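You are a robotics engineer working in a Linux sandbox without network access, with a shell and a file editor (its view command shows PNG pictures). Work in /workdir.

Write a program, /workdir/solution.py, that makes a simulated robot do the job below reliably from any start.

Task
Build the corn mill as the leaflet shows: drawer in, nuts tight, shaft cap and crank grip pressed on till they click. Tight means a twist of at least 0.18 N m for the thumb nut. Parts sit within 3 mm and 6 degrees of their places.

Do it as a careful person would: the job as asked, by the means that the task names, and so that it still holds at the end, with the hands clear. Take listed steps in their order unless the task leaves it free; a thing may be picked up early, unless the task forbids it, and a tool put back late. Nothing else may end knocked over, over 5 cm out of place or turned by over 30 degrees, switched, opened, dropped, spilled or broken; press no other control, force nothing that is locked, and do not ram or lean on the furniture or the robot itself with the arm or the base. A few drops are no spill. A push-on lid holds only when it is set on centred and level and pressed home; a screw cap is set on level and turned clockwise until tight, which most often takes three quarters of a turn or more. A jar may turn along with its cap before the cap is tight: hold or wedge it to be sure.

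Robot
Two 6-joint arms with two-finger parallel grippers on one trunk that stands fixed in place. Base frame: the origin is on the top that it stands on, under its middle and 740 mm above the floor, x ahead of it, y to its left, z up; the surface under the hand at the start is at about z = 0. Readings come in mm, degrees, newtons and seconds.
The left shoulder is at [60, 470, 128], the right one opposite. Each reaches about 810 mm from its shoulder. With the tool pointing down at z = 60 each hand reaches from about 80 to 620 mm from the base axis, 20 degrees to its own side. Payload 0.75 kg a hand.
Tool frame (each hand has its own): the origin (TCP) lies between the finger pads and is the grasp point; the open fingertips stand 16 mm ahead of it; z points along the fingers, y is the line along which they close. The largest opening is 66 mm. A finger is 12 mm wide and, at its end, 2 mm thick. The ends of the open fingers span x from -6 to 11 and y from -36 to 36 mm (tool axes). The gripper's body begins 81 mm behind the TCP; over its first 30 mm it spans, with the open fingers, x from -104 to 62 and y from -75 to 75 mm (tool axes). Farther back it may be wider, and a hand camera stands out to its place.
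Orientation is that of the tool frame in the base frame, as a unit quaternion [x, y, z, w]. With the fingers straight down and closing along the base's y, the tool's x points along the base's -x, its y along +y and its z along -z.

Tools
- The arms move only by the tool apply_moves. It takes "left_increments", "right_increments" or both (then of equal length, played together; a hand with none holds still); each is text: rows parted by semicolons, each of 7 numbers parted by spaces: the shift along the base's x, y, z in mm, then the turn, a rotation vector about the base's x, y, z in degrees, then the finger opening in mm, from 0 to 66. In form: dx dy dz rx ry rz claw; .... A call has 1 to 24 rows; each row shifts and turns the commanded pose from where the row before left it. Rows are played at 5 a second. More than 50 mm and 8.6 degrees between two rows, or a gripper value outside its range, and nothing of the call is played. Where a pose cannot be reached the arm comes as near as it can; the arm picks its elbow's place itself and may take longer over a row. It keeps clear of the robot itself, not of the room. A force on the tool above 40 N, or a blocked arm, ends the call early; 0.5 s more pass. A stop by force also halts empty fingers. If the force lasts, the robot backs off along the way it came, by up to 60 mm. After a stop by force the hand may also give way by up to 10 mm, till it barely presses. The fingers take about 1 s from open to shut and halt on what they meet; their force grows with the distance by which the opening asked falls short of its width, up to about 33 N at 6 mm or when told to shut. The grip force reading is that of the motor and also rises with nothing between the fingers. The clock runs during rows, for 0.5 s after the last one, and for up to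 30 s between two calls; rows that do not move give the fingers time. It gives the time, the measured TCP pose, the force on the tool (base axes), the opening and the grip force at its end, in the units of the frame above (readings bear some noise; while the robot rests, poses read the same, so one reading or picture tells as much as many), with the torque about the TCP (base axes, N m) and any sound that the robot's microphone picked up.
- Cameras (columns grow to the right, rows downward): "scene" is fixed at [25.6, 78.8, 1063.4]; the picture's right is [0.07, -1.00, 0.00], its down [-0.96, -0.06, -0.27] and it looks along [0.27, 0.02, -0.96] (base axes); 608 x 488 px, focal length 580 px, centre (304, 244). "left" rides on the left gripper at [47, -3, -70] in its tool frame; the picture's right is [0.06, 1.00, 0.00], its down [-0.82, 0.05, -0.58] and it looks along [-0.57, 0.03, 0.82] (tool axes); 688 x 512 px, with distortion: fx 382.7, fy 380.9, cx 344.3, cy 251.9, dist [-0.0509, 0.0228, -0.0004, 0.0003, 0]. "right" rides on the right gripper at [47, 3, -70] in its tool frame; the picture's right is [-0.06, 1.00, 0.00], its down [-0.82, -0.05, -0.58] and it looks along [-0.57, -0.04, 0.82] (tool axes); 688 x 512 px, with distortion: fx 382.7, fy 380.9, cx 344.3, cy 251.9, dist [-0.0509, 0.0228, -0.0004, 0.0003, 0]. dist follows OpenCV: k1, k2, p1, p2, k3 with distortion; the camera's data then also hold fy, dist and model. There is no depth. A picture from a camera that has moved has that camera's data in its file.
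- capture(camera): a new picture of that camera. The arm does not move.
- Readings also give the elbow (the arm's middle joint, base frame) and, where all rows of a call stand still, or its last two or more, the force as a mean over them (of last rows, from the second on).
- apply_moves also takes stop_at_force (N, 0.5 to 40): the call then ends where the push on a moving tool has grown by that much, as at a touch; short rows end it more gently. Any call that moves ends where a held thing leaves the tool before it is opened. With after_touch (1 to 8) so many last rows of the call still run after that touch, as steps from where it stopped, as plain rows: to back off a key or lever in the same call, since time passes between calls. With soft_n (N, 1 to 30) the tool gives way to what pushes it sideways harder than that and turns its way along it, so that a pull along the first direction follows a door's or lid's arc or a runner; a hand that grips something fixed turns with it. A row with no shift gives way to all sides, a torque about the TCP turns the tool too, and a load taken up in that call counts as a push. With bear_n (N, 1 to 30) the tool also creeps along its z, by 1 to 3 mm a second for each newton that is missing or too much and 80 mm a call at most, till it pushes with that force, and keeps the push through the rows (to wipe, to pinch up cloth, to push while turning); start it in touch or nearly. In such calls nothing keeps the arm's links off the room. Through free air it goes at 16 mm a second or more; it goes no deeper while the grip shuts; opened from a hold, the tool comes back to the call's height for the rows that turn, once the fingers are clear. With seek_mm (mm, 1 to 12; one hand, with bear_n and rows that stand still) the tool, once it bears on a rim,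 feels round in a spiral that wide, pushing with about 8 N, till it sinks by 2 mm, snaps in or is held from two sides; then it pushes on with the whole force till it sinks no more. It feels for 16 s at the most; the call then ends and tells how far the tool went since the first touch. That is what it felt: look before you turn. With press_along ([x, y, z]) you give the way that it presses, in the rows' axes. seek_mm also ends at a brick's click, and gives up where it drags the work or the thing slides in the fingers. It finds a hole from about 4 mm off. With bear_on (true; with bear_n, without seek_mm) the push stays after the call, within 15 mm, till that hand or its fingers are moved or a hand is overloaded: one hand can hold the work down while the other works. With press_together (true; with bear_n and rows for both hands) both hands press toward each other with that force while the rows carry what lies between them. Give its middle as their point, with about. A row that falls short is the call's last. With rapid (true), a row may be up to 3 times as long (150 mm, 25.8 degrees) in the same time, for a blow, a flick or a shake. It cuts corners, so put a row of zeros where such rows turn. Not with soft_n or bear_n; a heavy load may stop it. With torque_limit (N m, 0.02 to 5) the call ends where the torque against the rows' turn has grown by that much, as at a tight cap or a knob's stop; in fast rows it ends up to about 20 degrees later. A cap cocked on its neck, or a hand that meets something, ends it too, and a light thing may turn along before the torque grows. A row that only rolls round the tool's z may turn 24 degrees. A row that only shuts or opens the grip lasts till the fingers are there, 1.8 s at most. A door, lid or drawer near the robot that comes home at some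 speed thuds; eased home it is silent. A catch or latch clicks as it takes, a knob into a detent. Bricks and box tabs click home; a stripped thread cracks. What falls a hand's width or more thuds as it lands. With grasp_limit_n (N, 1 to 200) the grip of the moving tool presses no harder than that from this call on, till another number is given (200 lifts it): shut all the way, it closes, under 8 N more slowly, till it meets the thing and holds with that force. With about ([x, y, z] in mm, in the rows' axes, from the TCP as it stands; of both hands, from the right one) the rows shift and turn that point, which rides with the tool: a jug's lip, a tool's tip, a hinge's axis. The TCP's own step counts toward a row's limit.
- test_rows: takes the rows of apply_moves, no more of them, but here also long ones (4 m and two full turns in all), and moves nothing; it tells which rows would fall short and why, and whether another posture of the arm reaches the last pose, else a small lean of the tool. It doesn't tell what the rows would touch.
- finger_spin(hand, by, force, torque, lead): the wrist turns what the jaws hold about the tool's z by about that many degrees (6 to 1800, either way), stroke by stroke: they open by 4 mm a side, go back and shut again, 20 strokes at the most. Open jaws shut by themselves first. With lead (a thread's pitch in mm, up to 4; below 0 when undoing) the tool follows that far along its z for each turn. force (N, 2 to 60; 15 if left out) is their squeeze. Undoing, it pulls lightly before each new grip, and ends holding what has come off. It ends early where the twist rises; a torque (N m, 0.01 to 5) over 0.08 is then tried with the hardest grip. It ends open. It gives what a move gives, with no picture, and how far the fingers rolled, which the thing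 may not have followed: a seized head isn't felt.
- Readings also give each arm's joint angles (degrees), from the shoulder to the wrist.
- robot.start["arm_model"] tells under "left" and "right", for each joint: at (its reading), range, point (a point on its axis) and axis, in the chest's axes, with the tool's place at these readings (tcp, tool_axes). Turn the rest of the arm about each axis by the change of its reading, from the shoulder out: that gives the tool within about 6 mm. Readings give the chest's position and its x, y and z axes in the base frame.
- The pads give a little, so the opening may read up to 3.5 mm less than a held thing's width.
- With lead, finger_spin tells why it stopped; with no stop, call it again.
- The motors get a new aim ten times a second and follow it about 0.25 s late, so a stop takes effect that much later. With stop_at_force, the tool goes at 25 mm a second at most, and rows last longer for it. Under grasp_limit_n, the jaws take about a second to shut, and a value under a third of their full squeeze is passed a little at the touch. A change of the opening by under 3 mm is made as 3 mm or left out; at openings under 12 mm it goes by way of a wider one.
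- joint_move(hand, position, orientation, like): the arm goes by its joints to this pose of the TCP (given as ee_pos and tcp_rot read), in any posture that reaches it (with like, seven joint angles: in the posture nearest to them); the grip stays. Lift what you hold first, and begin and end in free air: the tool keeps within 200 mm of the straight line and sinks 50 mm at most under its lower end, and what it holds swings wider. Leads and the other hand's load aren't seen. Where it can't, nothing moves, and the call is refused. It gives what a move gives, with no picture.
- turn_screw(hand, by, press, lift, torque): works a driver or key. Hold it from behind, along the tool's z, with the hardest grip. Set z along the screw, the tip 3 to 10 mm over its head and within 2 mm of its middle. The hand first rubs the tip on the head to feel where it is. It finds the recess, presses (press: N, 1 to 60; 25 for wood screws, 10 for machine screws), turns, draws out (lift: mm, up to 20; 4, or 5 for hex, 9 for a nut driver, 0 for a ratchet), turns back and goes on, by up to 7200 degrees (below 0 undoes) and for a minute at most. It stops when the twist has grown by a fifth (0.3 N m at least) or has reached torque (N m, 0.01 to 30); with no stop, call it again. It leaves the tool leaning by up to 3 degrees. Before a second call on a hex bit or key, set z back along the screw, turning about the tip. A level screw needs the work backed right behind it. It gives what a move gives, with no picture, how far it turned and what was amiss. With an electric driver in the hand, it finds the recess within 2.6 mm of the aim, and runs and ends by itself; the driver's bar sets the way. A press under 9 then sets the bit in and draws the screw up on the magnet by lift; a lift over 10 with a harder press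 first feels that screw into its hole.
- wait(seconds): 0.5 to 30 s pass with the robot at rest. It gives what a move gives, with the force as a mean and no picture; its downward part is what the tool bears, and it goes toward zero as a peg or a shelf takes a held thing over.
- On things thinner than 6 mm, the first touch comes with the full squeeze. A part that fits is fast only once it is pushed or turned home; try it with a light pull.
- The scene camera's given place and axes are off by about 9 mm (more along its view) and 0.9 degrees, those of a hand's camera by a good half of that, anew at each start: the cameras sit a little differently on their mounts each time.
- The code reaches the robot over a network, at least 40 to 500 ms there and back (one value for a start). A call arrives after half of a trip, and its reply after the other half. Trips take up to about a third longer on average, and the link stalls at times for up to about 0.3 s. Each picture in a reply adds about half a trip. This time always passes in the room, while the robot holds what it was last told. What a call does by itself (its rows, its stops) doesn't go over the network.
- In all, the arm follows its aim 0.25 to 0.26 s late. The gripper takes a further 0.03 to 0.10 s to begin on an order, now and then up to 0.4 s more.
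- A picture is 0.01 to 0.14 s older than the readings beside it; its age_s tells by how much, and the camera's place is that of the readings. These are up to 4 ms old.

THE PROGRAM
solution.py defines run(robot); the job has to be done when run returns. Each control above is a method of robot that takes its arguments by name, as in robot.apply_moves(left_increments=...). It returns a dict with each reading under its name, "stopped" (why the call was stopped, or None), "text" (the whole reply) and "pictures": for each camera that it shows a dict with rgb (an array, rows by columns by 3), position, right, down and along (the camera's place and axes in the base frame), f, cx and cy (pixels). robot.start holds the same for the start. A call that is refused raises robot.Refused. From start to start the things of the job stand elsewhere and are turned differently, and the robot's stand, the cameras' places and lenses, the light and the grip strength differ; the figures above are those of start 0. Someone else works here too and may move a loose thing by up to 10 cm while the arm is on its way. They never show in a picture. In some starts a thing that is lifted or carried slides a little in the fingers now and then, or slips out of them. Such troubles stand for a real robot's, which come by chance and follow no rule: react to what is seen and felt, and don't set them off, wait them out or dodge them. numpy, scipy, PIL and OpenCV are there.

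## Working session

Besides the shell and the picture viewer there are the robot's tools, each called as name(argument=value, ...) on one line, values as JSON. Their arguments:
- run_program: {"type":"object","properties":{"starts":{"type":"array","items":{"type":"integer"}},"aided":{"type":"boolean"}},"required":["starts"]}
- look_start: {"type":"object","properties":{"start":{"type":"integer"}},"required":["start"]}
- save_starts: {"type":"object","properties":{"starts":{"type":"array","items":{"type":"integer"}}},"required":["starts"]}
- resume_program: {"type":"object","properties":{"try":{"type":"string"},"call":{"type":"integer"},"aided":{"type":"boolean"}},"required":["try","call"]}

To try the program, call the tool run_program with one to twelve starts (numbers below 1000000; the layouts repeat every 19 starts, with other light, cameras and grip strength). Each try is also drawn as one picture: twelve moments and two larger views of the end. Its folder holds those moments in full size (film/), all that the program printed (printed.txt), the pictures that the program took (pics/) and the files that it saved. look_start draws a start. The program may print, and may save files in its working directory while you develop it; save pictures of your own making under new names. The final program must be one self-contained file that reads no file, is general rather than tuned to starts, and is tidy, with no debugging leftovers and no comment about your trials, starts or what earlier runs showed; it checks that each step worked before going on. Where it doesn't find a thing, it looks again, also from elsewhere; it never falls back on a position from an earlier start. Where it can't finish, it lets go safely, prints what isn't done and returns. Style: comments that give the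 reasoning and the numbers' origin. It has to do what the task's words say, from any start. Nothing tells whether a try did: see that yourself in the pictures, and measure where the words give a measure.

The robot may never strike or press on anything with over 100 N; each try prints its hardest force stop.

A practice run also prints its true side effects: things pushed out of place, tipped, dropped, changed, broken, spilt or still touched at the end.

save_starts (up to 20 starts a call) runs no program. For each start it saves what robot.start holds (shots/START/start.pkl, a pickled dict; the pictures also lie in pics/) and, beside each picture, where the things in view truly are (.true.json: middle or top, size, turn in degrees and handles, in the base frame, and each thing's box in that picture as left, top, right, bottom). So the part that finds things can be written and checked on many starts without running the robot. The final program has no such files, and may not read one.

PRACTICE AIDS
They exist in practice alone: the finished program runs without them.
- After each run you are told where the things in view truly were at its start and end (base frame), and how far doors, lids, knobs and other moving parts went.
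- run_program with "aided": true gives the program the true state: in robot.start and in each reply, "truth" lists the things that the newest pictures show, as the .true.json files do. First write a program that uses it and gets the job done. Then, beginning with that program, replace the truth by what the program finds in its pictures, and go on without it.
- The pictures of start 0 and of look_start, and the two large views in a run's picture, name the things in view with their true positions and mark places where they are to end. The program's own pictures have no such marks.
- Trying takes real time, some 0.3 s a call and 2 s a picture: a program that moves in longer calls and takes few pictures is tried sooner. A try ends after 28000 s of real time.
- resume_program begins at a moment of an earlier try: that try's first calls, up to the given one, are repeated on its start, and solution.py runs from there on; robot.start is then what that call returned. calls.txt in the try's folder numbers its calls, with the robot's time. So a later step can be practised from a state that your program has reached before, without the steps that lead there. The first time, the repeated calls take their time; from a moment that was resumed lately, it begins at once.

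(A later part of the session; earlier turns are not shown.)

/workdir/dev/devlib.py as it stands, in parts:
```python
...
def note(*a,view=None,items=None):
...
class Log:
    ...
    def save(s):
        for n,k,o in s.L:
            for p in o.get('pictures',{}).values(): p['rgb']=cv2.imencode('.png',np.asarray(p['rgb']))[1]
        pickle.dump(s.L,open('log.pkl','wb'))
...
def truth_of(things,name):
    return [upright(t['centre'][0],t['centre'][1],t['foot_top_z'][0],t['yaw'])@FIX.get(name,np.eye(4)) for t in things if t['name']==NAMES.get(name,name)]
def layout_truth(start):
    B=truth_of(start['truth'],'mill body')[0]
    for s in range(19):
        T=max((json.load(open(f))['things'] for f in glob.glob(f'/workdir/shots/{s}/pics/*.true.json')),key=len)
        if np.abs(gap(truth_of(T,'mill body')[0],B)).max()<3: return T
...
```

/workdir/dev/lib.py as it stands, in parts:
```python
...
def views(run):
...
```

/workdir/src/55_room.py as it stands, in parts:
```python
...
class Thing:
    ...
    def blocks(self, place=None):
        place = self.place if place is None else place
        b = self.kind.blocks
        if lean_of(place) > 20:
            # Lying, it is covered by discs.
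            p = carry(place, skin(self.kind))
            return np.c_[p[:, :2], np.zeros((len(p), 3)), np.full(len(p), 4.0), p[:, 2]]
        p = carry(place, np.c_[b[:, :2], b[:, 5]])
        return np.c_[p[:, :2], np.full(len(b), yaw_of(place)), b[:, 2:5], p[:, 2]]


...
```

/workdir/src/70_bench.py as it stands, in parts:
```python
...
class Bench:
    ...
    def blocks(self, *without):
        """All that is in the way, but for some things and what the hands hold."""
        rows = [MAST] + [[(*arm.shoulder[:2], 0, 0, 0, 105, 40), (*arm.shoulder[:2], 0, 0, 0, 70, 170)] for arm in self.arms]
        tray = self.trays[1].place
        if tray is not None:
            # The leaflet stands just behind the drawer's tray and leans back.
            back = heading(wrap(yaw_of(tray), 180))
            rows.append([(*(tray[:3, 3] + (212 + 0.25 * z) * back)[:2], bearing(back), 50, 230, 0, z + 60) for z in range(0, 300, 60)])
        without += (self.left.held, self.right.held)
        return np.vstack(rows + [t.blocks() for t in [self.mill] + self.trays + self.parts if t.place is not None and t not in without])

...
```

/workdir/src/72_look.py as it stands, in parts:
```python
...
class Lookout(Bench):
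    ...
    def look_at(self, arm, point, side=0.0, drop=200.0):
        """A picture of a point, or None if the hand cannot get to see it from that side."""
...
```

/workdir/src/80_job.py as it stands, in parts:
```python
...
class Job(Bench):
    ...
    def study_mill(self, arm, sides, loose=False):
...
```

```bash
cd /workdir && cat src/80_job.py; for f in devlib devsol steps fake blind dbg; do echo "#### $f"; cat dev/$f.py; done; cat solution.py
```

```text
# ---------------------------------------------------------------------------------------- the job

class Job(Bench):
    def __init__(self, robot):
        super().__init__(robot)
        self.parts = [Thing(kind) for kind in (DRAWER, SPRING, SHAFT, RING, HOPPER, PILLAR, PILLAR, BRIDGE,
                                               NUT, NUT, COLLAR, CRANK, GRIP, CAP)]

    def part(self, kind, fitted=False):
        return next(p for p in self.parts if p.kind is kind and p.fitted == fitted)

    def view_of(self, arm, point, side=0.0, far=290.0):
        """A pose from which the hand's camera shows a point clear of the fingers."""
        out = bearing(point - arm.shoulder)
        for back in (0, 15, 30, 45):
            for lean in (0, 12, 24):
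                tool = pointing(point + far * UP * 0.7 - (0.3 * far + back + 3.5 * lean) * heading(out + side), out + side, lean)
                if self.clear(arm, tool, arm.width, self.blocks()) > 15:
                    return tool
        return None

    def study_mill(self, arm, sides, loose=False):
        seen = 0
        for side in sides:
            tool = self.view_of(arm, self.mill.at + 60 * UP, side)
            if tool is not None:
                self.travel(arm, tool, 66)
                seen += self.sight_mill(snap(arm), loose and not seen)
        return seen

    # The body

    def stand_for_mill(self, with_lane):
        """Where the body should stand: near the left shoulder, so that the hand can work on it
        from straight above, and at first with a free lane in front of its opening."""
        arm, now = self.left, self.mill.place
        blocks = self.blocks(self.mill)
        foot = skin(MILL)
        foot = foot[foot[:, 2] == 0][::3]
        lane = np.array([(x, y, 5) for x in (-60, -30, 0, 30, 60) for y in range(-215, -64, 25)])
        options = []
        for x in range(110, 440, 10):
            for y in range(-30, 330, 10):
                place = shifted(now, (x - now[0, 3], y - now[1, 3], 0))
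                reach = arm.range_to(place[:3, 3])
                options.append((3 * max(0, reach - 365) + 3 * max(0, 300 - reach) + 0.5 * np.linalg.norm(gap(place, now)[:3]), place))
        options.append((3 * max(0, arm.range_to(now[:3, 3]) - 385), now))
        for _, place in sorted(options, key=lambda o: o[0]):
            if with_lane and (room(carry(place, lane), self.blocks(self.mill, self.part(DRAWER))) < (0 if place is now else 15)
                              or not 220 < arm.range_to(carry(place, (0, -200, 0))) < 545):
                continue
            way = [shifted(now, s * gap(place, now)[:3]) for s in np.linspace(0, 1, 12)]
            space = [room(carry(T, foot) - 50 * UP, blocks) for T in way]
            if place is now or (space[-1] > 22 and min(space) > min(space[0] - 1, 14)):
                return place
        raise Trouble("there is no free place for the mill")

    def slide_mill(self, goal):
        """The body weighs some 2.5 kg, too much to lift, so it is drawn over the table by its pin,
        or by a rod where the pin is out of reach. The hand stands upright and closes along the
        pull: so the pads cannot slip off, and they keep the body from tipping."""
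        arm, mill = self.left, self.mill
        way = (goal[:3, 3] - mill.at) * (1, 1, 0)
        options = []
        for x in (0, ROD, -ROD):
            for askew in range(-30, 31, 10):
                for side in (-90, 90):
                    for lean in (0, 8, 16):
                        tool = pinch(carry(mill.place, (x, 0, 90 + lean / 3)), bearing(way) + side + askew, lean)
                        tall = mill.blocks()[[k for k, at in ((4, ROD), (5, -ROD)) if at != x]]
                        if self.clear(arm, tool, 26, np.vstack([tall, self.blocks(mill)])) > 2.5:
                            options.append((abs(x) + abs(askew) + 3 * lean + abs(arm.joints_for(tool)[5]) / 10, x, tool))
        if not options:
            raise Trouble("the mill's body is out of reach")
        _, x, tool = min(options, key=lambda o: o[0])
        way = way * min(1.0, 90 / np.linalg.norm(way)) if x else way
        in_mill = inverse(mill.place) @ tool
        self.travel(arm, self.raised(arm, tool, 215), 26)
        self.sight_mill(snap(arm))
        tool = mill.place @ in_mill
        for rise in (60, 35, 12):
            arm.go(self.raised(arm, tool, tool[2, 3] + rise), 20)
        arm.settle(tool, (0, 0, 16), 1.5, 3)
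        if not 4 < arm.grip(0) < 13:
            arm.grip(26)
            arm.go(self.raised(arm, tool, 215), 20)
            raise Trouble("the fingers did not close on the mill's pin")
        lead, along = np.array([0, 0, 5.0]), unit(way)
        for _ in range(30):
            gone = arm.tool[:3, 3] - tool[:3, 3]
            left = (way - gone) @ along
            if left < 6 or arm.width < 3:
                break
            # The order runs ahead of the hand. It draws up by some 8 N, which eases the friction.
            aim = tool[:3, 3] + along * (gone @ along + min(left, 24))
            stopped = arm.move(pose(tool[:3, :3], aim + lead), 8, learn=False)
            miss = (aim - arm.tool[:3, 3]) * (1, 1, 0)
            lead = lead + np.clip(0.6 * miss, -8, 8) * (not stopped)
            lead[2] = np.clip(lead[2] + 0.4 * (arm.force[2] + 10), 0, 16)
            note("pull", stopped, left, lead, arm.force, arm.width)
        moved = (arm.tool[:3, 3] - tool[:3, 3]) * (1, 1, 0)
        arm.go(pose(tool[:3, :3], tool[:3, 3] + moved), 10, learn=False)
        arm.relax()
        arm.grip(30)
        self.put_mill(shifted(mill.place, moved))
        self.mark = None
        arm.go(shifted(arm.tool, 50 * UP), 20)
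        arm.go(self.raised(arm, arm.tool, 225), 30)
        if not self.study_mill(arm, (0,), True):
            raise Trouble("the mill is not seen after sliding it")

    def place_mill(self, with_lane):
        for _ in range(5):
            goal = self.stand_for_mill(with_lane)
            note("stand", goal[:2, 3], self.mill.at)
            if np.linalg.norm(gap(goal, self.mill.place)[:3]) < 12:
                return
            self.slide_mill(goal)

    # The drawer

    def fit_drawer(self):
        arm, drawer = self.left, self.part(DRAWER)

        def out(by, up=0.0):
            return self.mill.place @ pose(at=(0, -17 - by, 13.5 + up))

        hold, _ = self.choose(arm, drawer, [out(130, 2)], 40)
        self.pick(arm, drawer, hold)
        self.sight_held(snap(arm))
        self.travel(arm, out(132, 40) @ inverse(arm.hold))
        view = snap(arm)
        self.sight_mill(view)
        self.sight_held(view)
        rear = carry(arm.hold, (0, 70, 0))
        arm.go(out(130, 2) @ inverse(arm.hold), 15)
        for by in (126, 120, 114, 106, 90, 70, 50, 34):
            goal = out(by, 2 if by > 100 else 1) @ inverse(arm.hold)
            if by > 119:
                arm.settle(goal, rear, 0.7, 5)
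            else:
                arm.go(goal, 12)
            note("drawer", by, gap(arm.tool, goal), arm.force)
        self.let_go(arm, 50, 10)
        tool = pinch(carry(self.mill.place, (0, -150, 30)), yaw_of(self.mill.place) + 90)
        self.travel(arm, tool, 0)
        for y in (-125, -110, -100, -94, -90):
            goal = shifted(tool, self.mill.place[:3, 1] * (y + 150))
            arm.go(goal, 8, learn=False)
            note("push", y, gap(arm.tool, goal), arm.force)
        arm.go(shifted(tool, 20 * UP), 20)
        drawer.place, drawer.fitted = out(0), True

    # Parts from the right tray

    def hand_over(self, thing):
        """The right hand stands a part on the table where the left hand can take it."""
        arm, blocks = self.right, self.blocks(thing)
        spots = []
        for x in range(100, 340, 10):
            for y in range(-90, 100, 10):
                at = np.array([x, y, 0.0])
                space = room(at[None] - 50 * UP, blocks)
                if space > 35:
                    spots.append((max(a.range_to(at) for a in (self.left, self.right)) + max(0, 200 - np.linalg.norm(at - self.mill.at))
                                  + max(0, 150 - np.linalg.norm(at)) + max(0, 60 - space), at))
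        at = min(spots, key=lambda s: s[0])[1]
        places = [upright(*at, yaw) for yaw in range(0, 360, 15)]
        places = [T for T in places if room(carry(T, skin(thing.kind)), blocks) > 15]
        self.park(self.left)
        hold, place = self.choose(arm, thing, places, 35)
        self.pick(arm, thing, hold)
        self.put(arm, place)
        self.park(arm)

    # Parts that go on from above

    def stack(self, kind, seat, gates, release=True):
        arm, thing = self.left, self.part(kind)
        if arm.range_to(thing.at) > 560:
            self.hand_over(thing)
        places = [self.mill.place @ seat @ upright(0, 0, 0, yaw) for yaw in np.arange(0, 360, kind.period)]
        inward = self.mill.at - places[0][:3, 3]

        def outward(tool):
            return abs(wrap(bearing(-tool[:3, 0]) - bearing(inward))) / 8 if np.hypot(*inward[:2]) > 20 else 0

        thing.fitted = False
        hold, place = self.choose(arm, thing, places, gates[0] + 10, outward)
        seat = inverse(self.mill.place) @ place
        self.pick(arm, thing, hold)
        self.travel(arm, shifted(self.mill.place @ seat, (gates[0] + 10) * UP) @ inverse(arm.hold))
        for gate in gates:
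            view = snap(arm)
            self.sight_mill(view)
            self.sight_held(view)
            goal = getattr(view, "mill", self.mill.place) @ seat @ inverse(arm.hold)
            foot = arm.hold[:3, 3]
            arm.settle(shifted(goal, (gate + 3) * UP), foot, 0.6, 7)
            note("over", gap(arm.tool, shifted(goal, (gate + 3) * UP)))
            left = arm.lower(shifted(goal, max(gate - 3, 0) * UP), 2.5)
            note("gate", gate, left, gap(arm.tool, goal), arm.force)
        if arm.tool[2, 3] - goal[2, 3] > 14:
            arm.go(shifted(goal, 8 * UP), 10)
        left = arm.lower(goal, 3)
        note("seat", left, gap(arm.tool, goal), arm.force)
        view = snap(arm)
        self.sight_held(view)
        note("seated at", gap(inverse(self.mill.place) @ view.tool @ arm.hold, seat))
        if not release:
            return
        self.let_go(arm, 25)
        thing.place, thing.fitted = self.mill.place @ seat, True
        snap(arm)

    def screw_down(self, seat):
        """Turn the held nut down its rod by strokes of the wrist, then pull it tight."""
        arm, thing = self.left, self.left.held

        def grip_anew(height, roll):
            arm.relax()
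            arm.grip(NUT.width + 9)
            arm.roll(roll - arm.q[5])
            at = carry(self.mill.place @ seat, (0, 0, height + 20))
            arm.settle(pointing(at, bearing(-arm.tool[:3, 0])), (0, 0, 10), 0.7, 3)
            arm.grip(0)

        arm.relax()
        turned = 0.0
        for _ in range(11):
            before = arm.q[5]
            stopped = arm.roll(-166 - arm.q[5], torque_limit=0.12)
            turned += before - arm.q[5]
            note("stroke", turned, stopped, arm.width)
            if stopped:
                break
            grip_anew(max(0.0, 7 - turned / 315), 166)
        grip_anew(0, max(arm.q[5], -130))
        for _ in range(4):
            arm.roll(-4, 2)
            note("tight", arm.q[5], arm.q[5] - arm.order[5], np.array(arm.reply["left_wrist_torque"]) * 100)
        self.let_go(arm, 25)
        thing.place, thing.fitted = self.mill.place @ seat, True
#### devlib
import sys,glob,pickle,json,time,os,io,traceback
sys.path.insert(0,'/workdir/dev')
NOTES=[]; CTX={}
def fmt(x):
    if isinstance(x,np.ndarray): return '['+' '.join(f'{v:.1f}' for v in x.ravel())+']'
    if isinstance(x,(float,np.floating)): return f'{x:.2f}'
    return str(x)[:110]
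def note(*a,view=None,items=None):
    rb=CTX.get('robot'); n=(len(rb.L)-1+rb.base) if rb else 0
    line=f'{n} '+' '.join(fmt(x) for x in a)
    if view is not None and rb:
        os.makedirs('dbg',exist_ok=True); k=len(NOTES); NOTES.append(1)
        with open('fits.pkl','ab') as f: pickle.dump(dict(name=a[0],n=n,i=len(rb.L)-1,place=view.place,tool=getattr(view,'tool',None),hand=view.arm.hand if hasattr(view,'arm') else None,width=view.arm.width if hasattr(view,'arm') else None,found=[i[1] for i in items],args=a[1:]),f)
        cv2.imwrite(f'dbg/{n:04d}_{k:03d}_{str(a[0]).replace(" ","_")}.jpg',draw(view,[(i[0],i[1],(0,255,0),i[2]) for i in items],2,gam=.75)[:,:,::-1],[1,88])
    if rb:
        with open('notes.txt','a') as f: f.write(line+'\n')
    else: print(line)
for f in sorted(glob.glob(os.environ.get('SRC','/workdir/src')+'/[1-8]*.py')):
    exec(compile(open(f).read(),f,'exec'))
from mont import mont
np.set_printoptions(precision=2,suppress=True,linewidth=200)
class Log:
    def __init__(s,robot,base=0):
        s.r=robot; s.L=[('start',{},robot.start)]; s.start=robot.start; s.Refused=robot.Refused; s.base=base; CTX['robot']=s
    def __getattr__(s,n):
        def f(**k):
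            o=getattr(s.r,n)(**k); s.L.append((n,k,o)); return o
        return f
    def save(s):
        for n,k,o in s.L:
            for p in o.get('pictures',{}).values(): p['rgb']=cv2.imencode('.png',np.asarray(p['rgb']))[1]
        pickle.dump(s.L,open('log.pkl','wb'))
def load(run):
    L=pickle.load(open(glob.glob(f'/workdir/runs/{run}*/log.pkl')[0],'rb'))
    for n,k,o in L:
        for p in o.get('pictures',{}).values():
            if p['rgb'].ndim<3: p['rgb']=cv2.imdecode(p['rgb'],1)
    return L
KINDS={k.name:k for k in list(globals().values()) if isinstance(k,Kind)}
class P(pickle.Pickler):
    def persistent_id(s,o): return o.name if isinstance(o,Kind) else 'robot' if isinstance(o,Log) else None
def keep(job,name):
    rb=CTX['robot']; n=len(rb.L)-1+rb.base
    with open(f'state_{n}.pkl','wb') as f: P(f).dump(job)
    note('== STATE',name,n,'t',job.left.reply['time_s'])
def restore(path,robot):
    class U(pickle.Unpickler):
        def persistent_load(s,i): return robot if i=='robot' else KINDS[i]
    return U(open(path,'rb')).load()
NAMES={'mill body':'mill body','drawer':'meal drawer','spring':'burr spring','pillar':'brass pillar','bridge':'mill bridge','collar':'shaft collar','burr tray':'mill burr tray','drawer tray':'mill drawer tray'}
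FIX={'mill body':pose(at=(0,-3,0)),'crank':upright(0,39,0,-90),'bridge':upright(0,0,0,90),'burr tray':upright(0,0,0,90),'drawer tray':upright(0,0,0,90)}
def truth_of(things,name):
    return [upright(t['centre'][0],t['centre'][1],t['foot_top_z'][0],t['yaw'])@FIX.get(name,np.eye(4)) for t in things if t['name']==NAMES.get(name,name)]
def layout_truth(start):
    B=truth_of(start['truth'],'mill body')[0]
    for s in range(19):
        T=max((json.load(open(f))['things'] for f in glob.glob(f'/workdir/shots/{s}/pics/*.true.json')),key=len)
        if np.abs(gap(truth_of(T,'mill body')[0],B)).max()<3: return T
def fill_from_truth(job,start):
    T=layout_truth(start); used={}
    for t in [job.mill,job.trays[0]]+job.parts:
        k=used[t.kind.name]=used.get(t.kind.name,-1)+1; t.place=truth_of(T,t.kind.name)[k]
    job.trays[1].place=levelled(job.part(BRIDGE).place@pose(at=(-50,70,0)),0)
def tell(job,robot,names=None):
    o=robot.capture(camera='scene'); T=o.get('truth',[]); B=truth_of(T,'mill body')
    for t in T:
        if B and t['name']!='mill body' and np.hypot(*(np.array(t['centre'])-B[0][:3,3])[:2])<110 and (not names or NAMES.get(names,names)==t['name']):
            note('TRUE',t['name'],carry(inverse(B[0]),t['centre']),t['foot_top_z'],'yaw',wrap(t['yaw']-yaw_of(B[0])),'tilt',t['tilt'])
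def draw(view,items,scale=2,crop=None,gam=0.7,pad=25):
    im=(255*(view.rgb/255)**gam).astype('uint8')
    im=cv2.resize(im,None,fx=scale,fy=scale,interpolation=cv2.INTER_CUBIC); allp=[]
    for it in items:
        sh,pl=it[:2]; col=it[2] if len(it)>2 else (0,255,0)
        p,r,w=view.outline(sh,pl,it[3] if len(it)>3 else (),4.0)
        px=view.project(carry(pl,p)); allp.append(px)
        for q in (px+.5)*scale-.5: cv2.circle(im,tuple(np.rint(q*16).astype(int)),12,col,-1,cv2.LINE_AA,4)
    if crop=='auto':
        a=np.vstack(allp)
        if len(a)==0: return im
        lo=np.maximum(a.min(0)-pad,0).astype(int); hi=(a.max(0)+pad).astype(int); crop=(lo[0],lo[1],hi[0],hi[1])
    if crop: im=im[int(crop[1]*scale):int(crop[3]*scale),int(crop[0]*scale):int(crop[2]*scale)]
    return np.ascontiguousarray(im)
def tiles(ims,out,size=440,cols=4):
    o=[]
    for im in ims:
        s=size/max(im.shape[:2]); o.append(cv2.resize(im,None,fx=s,fy=s,interpolation=cv2.INTER_AREA if s<1 else cv2.INTER_CUBIC))
    mont(o,out,cols=cols,rot=False)
#### devsol
import sys; sys.path.insert(0,'/workdir/dev')
from devlib import *
from steps import steps
def run_dev(robot,first=0,last=99,state=None):
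    base=int(state.split('_')[-1][:-4]) if state else 0
    rb=Log(robot,base)
    try:
        if state: job=restore(state,rb)
        else:
            job=Job(rb); fill_from_truth(job,rb.start)
        for k,(name,f) in enumerate(steps(job)):
            if first<=k<=last:
                note('## STEP',k,name); f(); tell(job,rb,name if name not in('mill','mill2') else None); keep(job,f'{k} {name}')
    except Exception:
        s=traceback.format_exc(); note('EXC',s.splitlines()[-1]); open('exc.txt','w').write(s); print(s[-500:])
    rb.save()
def exp(robot,state,f):
    base=int(state.split('_')[-1][:-4]); rb=Log(robot,base)
    try: f(restore(glob.glob('/workdir/runs/'+state.replace('/','*/'))[0],rb),rb)
    except Exception:
        s=traceback.format_exc(); note('EXC',s.splitlines()[-1]); open('exc.txt','w').write(s); print(s[-500:])
    rb.save()
def say(r): 
    with open('notes.txt','a') as f: f.write('TEXT '+' | '.join(l for l in r['text'].splitlines() if not l.startswith(('left_','right_','chest')))[:600]+'\n')
def setrole(j,name):
    for p in j.parts:
        if p.kind.name==name: print(p.at,p.fitted)
def cheat(job,rb):
    pick=job.pick
    def p(arm,thing,hold):
        old=thing.place
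        try: pick(arm,thing,hold)
        except Trouble as e:
            note('CHEAT',e); T=rb.capture(camera='scene')['truth']; B=truth_of(T,'mill body')[0]
            c=min(truth_of(T,thing.kind.name),key=lambda P:np.linalg.norm(P[:3,3]-old[:3,3]))
            thing.place=shifted(c,(job.mill.at-B[:3,3])*(1,1,0)*(arm is job.left)); pick(arm,thing,hold)
    job.pick=p
def unch(job): job.__dict__.pop('pick',None)
_keep=keep
def keep(job,name):
    p=job.__dict__.pop('pick',None); _keep(job,name)
    if p: job.pick=p

def brief(job,rb,*names):
    T=rb.capture(camera='scene')['truth']; B=truth_of(T,'mill body')[0]
    return ' '.join(f"{t['name'][-5:]} {t['foot_top_z']} y{wrap(t['yaw']-yaw_of(B)):.0f} t{t['tilt']}" for t in T if NAMES.get(t['name'],t['name']) in [NAMES.get(n,n) for n in names])
#### steps
from devlib import *
def steps(job):
    def start():
        job.park(job.right); job.study_mill(job.left,(0,45,-45),True); job.place_mill(True)
    def mill2():
        job.place_mill(False); job.park(job.left); job.study_mill(job.right,(0,35,-35),True); job.park(job.right)
    P=lambda x,z,yaw=0: upright(x,0,z,yaw)
    return [('mill',start),('drawer',job.fit_drawer),('mill2',mill2),
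      ('spring',lambda:job.stack(SPRING,P(0,85),[19])),
      ('burr shaft',lambda:job.stack(SHAFT,P(0,90),[14])),
      ('ring burr',lambda:job.stack(RING,P(0,99),[117,18])),
      ('hopper',lambda:job.stack(HOPPER,P(0,83.5),[132.5,32.5])),
      ('pillar',lambda:job.stack(PILLAR,P(ROD,DECK),[108.5])),
      ('pillar',lambda:job.stack(PILLAR,P(-ROD,DECK),[108.5])),
      ('bridge',lambda:job.stack(BRIDGE,P(0,153.5),[62.5,30.5])),
      ('thumb nut',lambda:job.stack(NUT,P(ROD,180),[4])),
      ('thumb nut',lambda:job.stack(NUT,P(-ROD,180),[4])),
      ('collar',lambda:job.stack(COLLAR,P(0,165.5),[47.5])),
      ('crank',lambda:job.stack(CRANK,P(0,187.5,-30),[25.5])),
      ('crank grip',lambda:job.stack(GRIP,P(0,196,-30)@pose(at=(79.5,0,0)),[15.5])),
      ('shaft cap',lambda:job.stack(CAP,P(0,203.5),[9.5]))]
#### fake
"""kinematic stand-in for the robot: catches coding errors and checks the planners, no vision"""
import sys; sys.path.insert(0,'/workdir/dev')
import devlib; from devlib import *
class Fake:
    Refused=RuntimeError
    def __init__(s,n):
        s.start=pickle.load(open(f'/workdir/shots/{n}/start.pkl','rb')); s.o=dict(s.start); s.t=0; s.calls=0; s.pics=0
        s.start['truth']=max((json.load(open(f))['things'] for f in glob.glob(f'/workdir/shots/{n}/pics/*.true.json')),key=len)
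        s.ch={h:Chain(s.start,h) for h in('left','right')}; s.q={h:np.array(s.start[h+'_joint angles'])[JOINTS] for h in s.ch}; s.want=lambda h:7.6
    def apply_moves(s,**k):
        for h in s.ch:
            if h+'_increments' not in k: continue
            T=s.ch[h].forward(s.q[h])[0]
            for r in k[h+'_increments'].split(';'):
                r=np.array(r.split(),float); assert np.linalg.norm(r[:3])<=50 and np.linalg.norm(r[3:6])<=8.6,r
                T=nudged(T,r[:6]); q=s.ch[h].solve(T,s.q[h]); assert q is not None,('unreachable row',h,T[:3,3])
                assert np.all(q>s.ch[h].range[:,0]) and np.all(q<s.ch[h].range[:,1]),('range',q); s.q[h]=q; s.t+=.2
            s.o=dict(s.o); s.o[h+'_ee_pos']=T[:3,3].copy(); s.o[h+'_tcp_rot']=Rotation.from_matrix(T[:3,:3]).as_quat(); s.o[h+'_joint angles']=np.insert(s.q[h],2,0)
            s.o[h+'_grip_width']=r[6] if r[6]>0 else s.want(h); s.t+=.8; s.calls+=1; s.o['time_s']=s.t
        return s.o
def blind(n):
    rb=Fake(n); job=Job(rb); fill_from_truth(job,rb.start)
    class V: pass
    def snap(arm):
        v=V(); v.arm=arm; v.tool=arm.tool; v.mill=job.mill.place; rb.pics+=1; return v
    devlib.snap=snap; job.sight_mill=lambda *a:True; job.sight_held=lambda *a:None
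    def sight(v,t,*a): rb.want=lambda h:t.kind.width; return True
    job.sight=sight
    sl=job.slide_mill
    def slide(g): rb.want=lambda h:7.6; sl(g)
    job.slide_mill=slide
    for a in (job.left,job.right): a.band=a.band*0
    return rb,job
#### blind
import sys; sys.path.insert(0,'/workdir/dev')
from fake import *; from steps import steps
devlib.note=lambda *a,**k: (a[0]=='stand') and print(fmt(a[1]),end=' ')
for n in map(int,sys.argv[1:]):
    rb,job=blind(n); t=time.time(); print(n,end=' ')
    try:
        for name,f in steps(job): f()
    except Exception as e: print(name,repr(e)[:150],traceback.format_exc().splitlines()[-4][-60:] if not isinstance(e,Trouble) else '',end=' ')
    print('t',round(rb.t),'calls',rb.calls,'pics',rb.pics,'cpu',round(time.time()-t))
#### dbg
import sys,glob,cv2,numpy as np
# dbg.py run pat1 pat2 ... : montage of debug overlays, cropped round the green dots unless F=1
import os
run=glob.glob(f'/workdir/runs/{sys.argv[1]}*')[0]; fs=[]
for p in sys.argv[2:]: fs+=sorted(glob.glob(f'{run}/dbg/*{p}*'))
size=int(os.environ.get('S',400)); cols=int(os.environ.get('C',3)); pad=int(os.environ.get('P',60)); out=[]
for f in fs:
    im=cv2.imread(f); g=(im[...,1].astype(int)-np.maximum(im[...,0],im[...,2])>110)
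    if g.any() and not os.environ.get('F'):
        y,x=np.nonzero(g); im=im[max(y.min()-pad,0):y.max()+pad,max(x.min()-pad,0):x.max()+pad]
    im=im[::-1,::-1]; s=size/max(im.shape[:2]); im=cv2.resize(im,None,fx=s,fy=s,interpolation=cv2.INTER_AREA if s<1 else cv2.INTER_CUBIC)
    cv2.putText(im,os.path.basename(f)[:-4],(2,12),0,.4,(0,255,255),1); out.append(im)
h=max(i.shape[0] for i in out); W=np.zeros((h*((len(out)+cols-1)//cols),size*min(cols,len(out)),3),'uint8')
for k,i in enumerate(out): W[k//cols*h:k//cols*h+i.shape[0],k%cols*size:k%cols*size+i.shape[1]]=i
cv2.imwrite('/tmp/a.png',W); print(len(out),W.shape)
import sys; sys.path.insert(0,'/workdir/dev')
from devsol import *
def f(job,rb):
    arm=job.left; cheat(job,rb)
    def st(x,*n): note(x,carry(inverse(job.mill.place),arm.tool[:3,3]),'ord',arm.truly(arm.order)[2,3],arm.force,arm.width,brief(job,rb,'crank',*n))
    def press(n,k):
        for k in range(k):
            s=arm.play([np.r_[0,0,-2.5,0,0,0],np.zeros(6)]); 
            if not s: arm.order=arm.chain.solve(shifted(arm.chain.forward(arm.order)[0],-2.5*UP),arm.order)
            r=arm.reply; st('press',n)
            if s or 'click' in r['text']: say(r); note([k for k in r.keys() if not k.startswith(('left','right'))]); break
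    press('shaft cap',9); arm.held.fitted=True; job.let_go(arm,25); st('free','shaft cap'); snap(arm); keep(job,'cap')
    job.stack(GRIP,upright(0,0,197,-30)@pose(at=(79.5,0,0)),[13],False); st('grip on','crank grip'); keep(job,'grip on')
    press('crank grip',10); job.let_go(arm,45); st('free','crank grip'); snap(arm); tell(job,rb)
def run(robot): exp(robot,'021/state_890.pkl',f)
```

```bash
cd /workdir && cat dev/mont.py dev/map.py; ls shots/2 shots/2/pics; ls runs; python3 - <<'E'
import cv2,numpy as np
ims=[cv2.imread(f'/workdir/shots/{n}/pics/000_scene.png') for n in range(12)]
print([i.shape for i in ims])
ims=[cv2.resize(i,(480,385)) for i in ims]
cv2.imwrite('/tmp/a.png',np.vstack([np.hstack(ims[k:k+4]) for k in (0,4,8)]))
E
```

```text
import sys,glob
from PIL import Image, ImageDraw
def mont(fs,out,cols=3,rot=True,scale=1.0,crop=None):
    ims=[]
    for f in fs:
        im=Image.open(f).convert('RGB') if isinstance(f,str) else Image.fromarray(f)
        if crop: im=im.crop(crop)
        if rot: im=im.rotate(180)
        im=im.resize((int(im.width*scale),int(im.height*scale)),Image.LANCZOS)
        if isinstance(f,str): ImageDraw.Draw(im).text((3,3),f.split('/')[-1],fill=(0,255,0))
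        ims.append(im)
    w=max(i.width for i in ims);h=max(i.height for i in ims)
    W=Image.new('RGB',(w*min(cols,len(ims)),h*((len(ims)+cols-1)//cols)))
    for j,im in enumerate(ims): W.paste(im,((j%cols)*w,(j//cols)*h))
    W.save(out)
import sys; sys.path.insert(0,'/workdir/dev')
from fake import *
def drawmap(job,label='',extra=(),S=.42):
    im=np.full((int(700*S),int(1100*S),3),255,'uint8')
    def px(p): return np.rint(np.c_[(620-p[:,1])*S,(620-p[:,0])*S]).astype(np.int32)
    def blk(b,col):
        x,y,yaw,a,c,r,top=b
        pts=np.vstack([circle(u*a,v*c,0,r,16,t)[:5] for u,v,t in((1,1,0),(-1,1,90),(-1,-1,180),(1,-1,270))])
        cv2.polylines(im,[px(carry(upright(x,y,0,yaw),pts))],True,col,1,cv2.LINE_AA)
    for b in job.blocks(): blk(b,(0,0,0))
    cv2.polylines(im,[px(carry(job.mill.place,[(-51,-65,0),(-51,-215,0),(51,-215,0),(51,-65,0)]))],False,(0,0,255))
    for r in (400,560): cv2.polylines(im,[px(circle(60,470,0,r))],True,(0,180,0))
    for T in extra:
        for b in job.mill.blocks(T): blk(b,(255,0,0))
        cv2.polylines(im,[px(carry(T,[(-51,-65,0),(-51,-215,0),(51,-215,0),(51,-65,0)]))],False,(255,0,255))
    cv2.putText(im,label,(4,14),0,.5,(255,0,0)); return im
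if __name__=='__main__':
    ims=[]
    for n in range(19):
        rb,job=blind(n)
        try: ex=[job.stand_for_mill(True)]
        except Trouble: ex=[]
        ims.append(drawmap(job,f'{n} yaw {yaw_of(job.mill.place):.0f}',ex,.33))
    mont(ims,'/tmp/a.png',4,False)
shots/2:
pics
start.pkl

shots/2/pics:
000_left.json
000_left.png
000_left.true.json
000_right.json
000_right.png
000_right.true.json
000_scene.json
000_scene.png
000_scene.true.json
002_start13
003_start0
004_start3
005_start3
006_start18
006_start2
006_start5
007_start2
008_start2
009_start18
009_start2
010_start2
011_start14
011_start4
012_start2
013_start2
014_start2
015_start2
016_start2
017_start2
018_start2
019_start2
020_start2
021_start2
022_start2
[(488, 608, 3), (488, 608, 3), (488, 608, 3), (488, 608, 3), (488, 608, 3), (488, 608, 3), (488, 608, 3), (488, 608, 3), (488, 608, 3), (488, 608, 3), (488, 608, 3), (488, 608, 3)]
```

View /tmp/a.png

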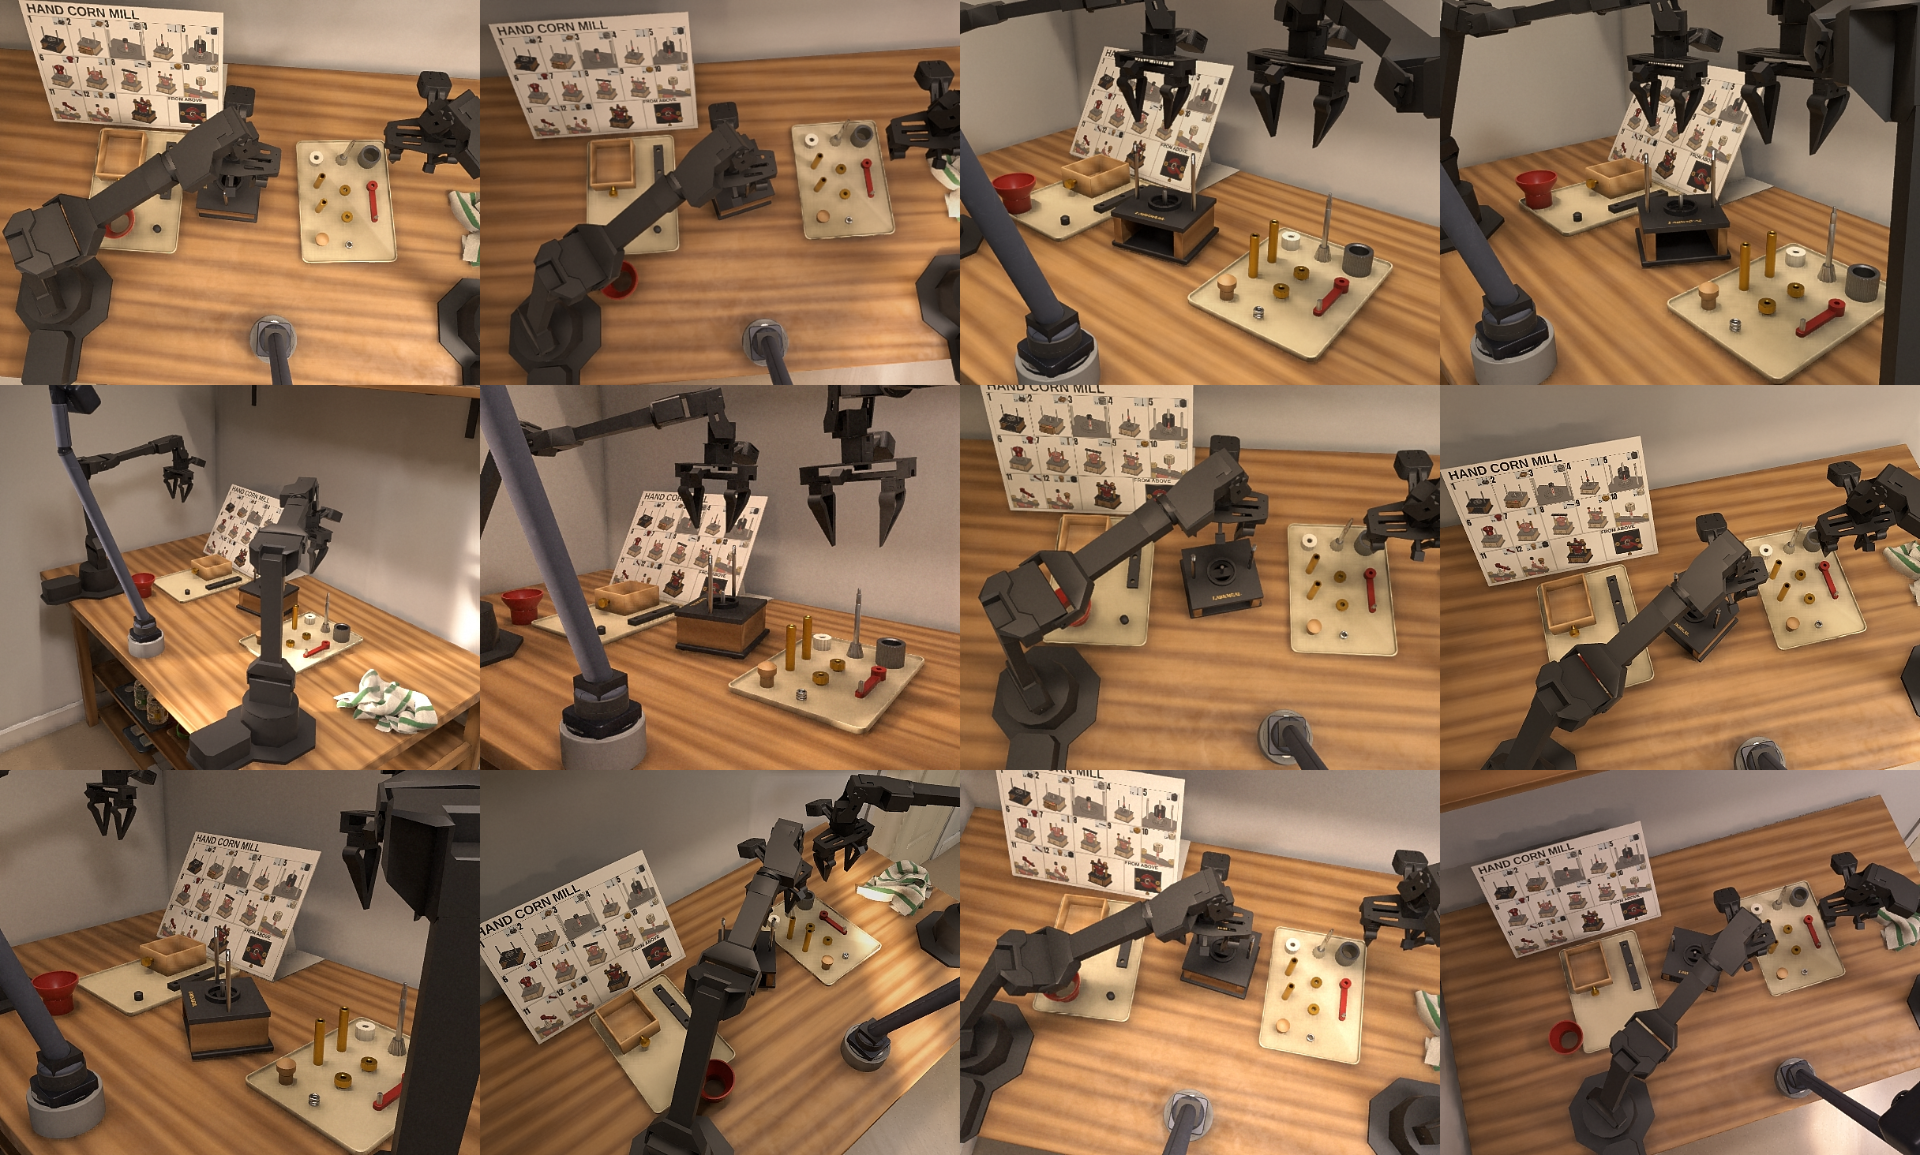

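```bash
cd /workdir && python3 - <<'E'
import re
p='src/55_room.py'; s=open(p).read()
s=s.replace('''        place = self.place if place is None else place
        b = self.kind.blocks
''','''        place = self.place if place is None else place
        b = self.kind.blocks
        if place is None:
            # Till it is found it may stand anywhere, or once seen, within 10 cm of that place.
            x, y, far = (0, 0, 999) if self.lost_at is None else (*self.lost_at[:2], 110)
            return np.array([(x, y, 0, 0, 0, far, self.kind.height + 4)])
''')
open(p,'w').write(s)
p='src/70_bench.py'; s=open(p).read()
s=s.replace("for t in [self.mill] + self.trays + self.parts if t.place is not None and t not in without])","for t in [self.mill] + self.trays + self.parts if t not in without])")
open(p,'w').write(s)
open('src/75_find.py','w').write('''

class Finder(Lookout):
    pass
''')
open('src/80_job.py.old','w').write(open('src/80_job.py').read())
open('src/80_job.py','w').write('''
class Job(Hands):
    def part(self, kind, fitted=False):
        return next(p for p in self.parts if p.kind is kind and p.fitted == fitted)
''')
open('dev/steps.py','w').write('''from devlib import *
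def steps(job): return []
''')
open('solution.py','w').write('''import sys; sys.path.insert(0,'/workdir/dev')
from devsol import *
def run(robot):
    rb=Log(robot); job=Job(rb); V=[]
    def look(arm,x,y,side=0,drop=235):
        v=job.look_at(arm,np.array([x,y,0.]),side,drop)
        if v is None: note('no view',x,y,side); return
        V.append(dict(i=len(rb.L)-1,hand=arm.hand,q=arm.q,width=arm.width,place=v.place,tool=v.tool,errors=arm.errors,mount=arm.mount,at=(x,y,side),doubt=job.survey.doubt))
        return v
    try:
        T=layout_truth(rb.start)
        L,R=job.arms
        look(L,340,80)
        job.mill.place=truth_of(T,'mill body')[0]
        job.study_mill(L,(0,45,-45),True)
        look(L,330,330,0,200); look(L,190,400,0,200); look(L,330,330,50,200); look(L,170,170,0,200)
        job.study_mill(R,(0,35,-35),True)
        look(R,340,-180,0,200); look(R,340,-180,-50,200); look(R,250,-200,0,200); look(R,420,-160,0,200); look(R,330,-380,0,200)
        note('t',L.reply['time_s'],R.reply['time_s'])
    except Exception:
        s=traceback.format_exc(); print(s[-500:])
    pickle.dump((V,T),open('views.pkl','wb')); rb.save()
''')
E
python3 -c "
import sys; sys.path.insert(0,'dev')
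from devsol import *
print('ok')"
```

```text
ok
```

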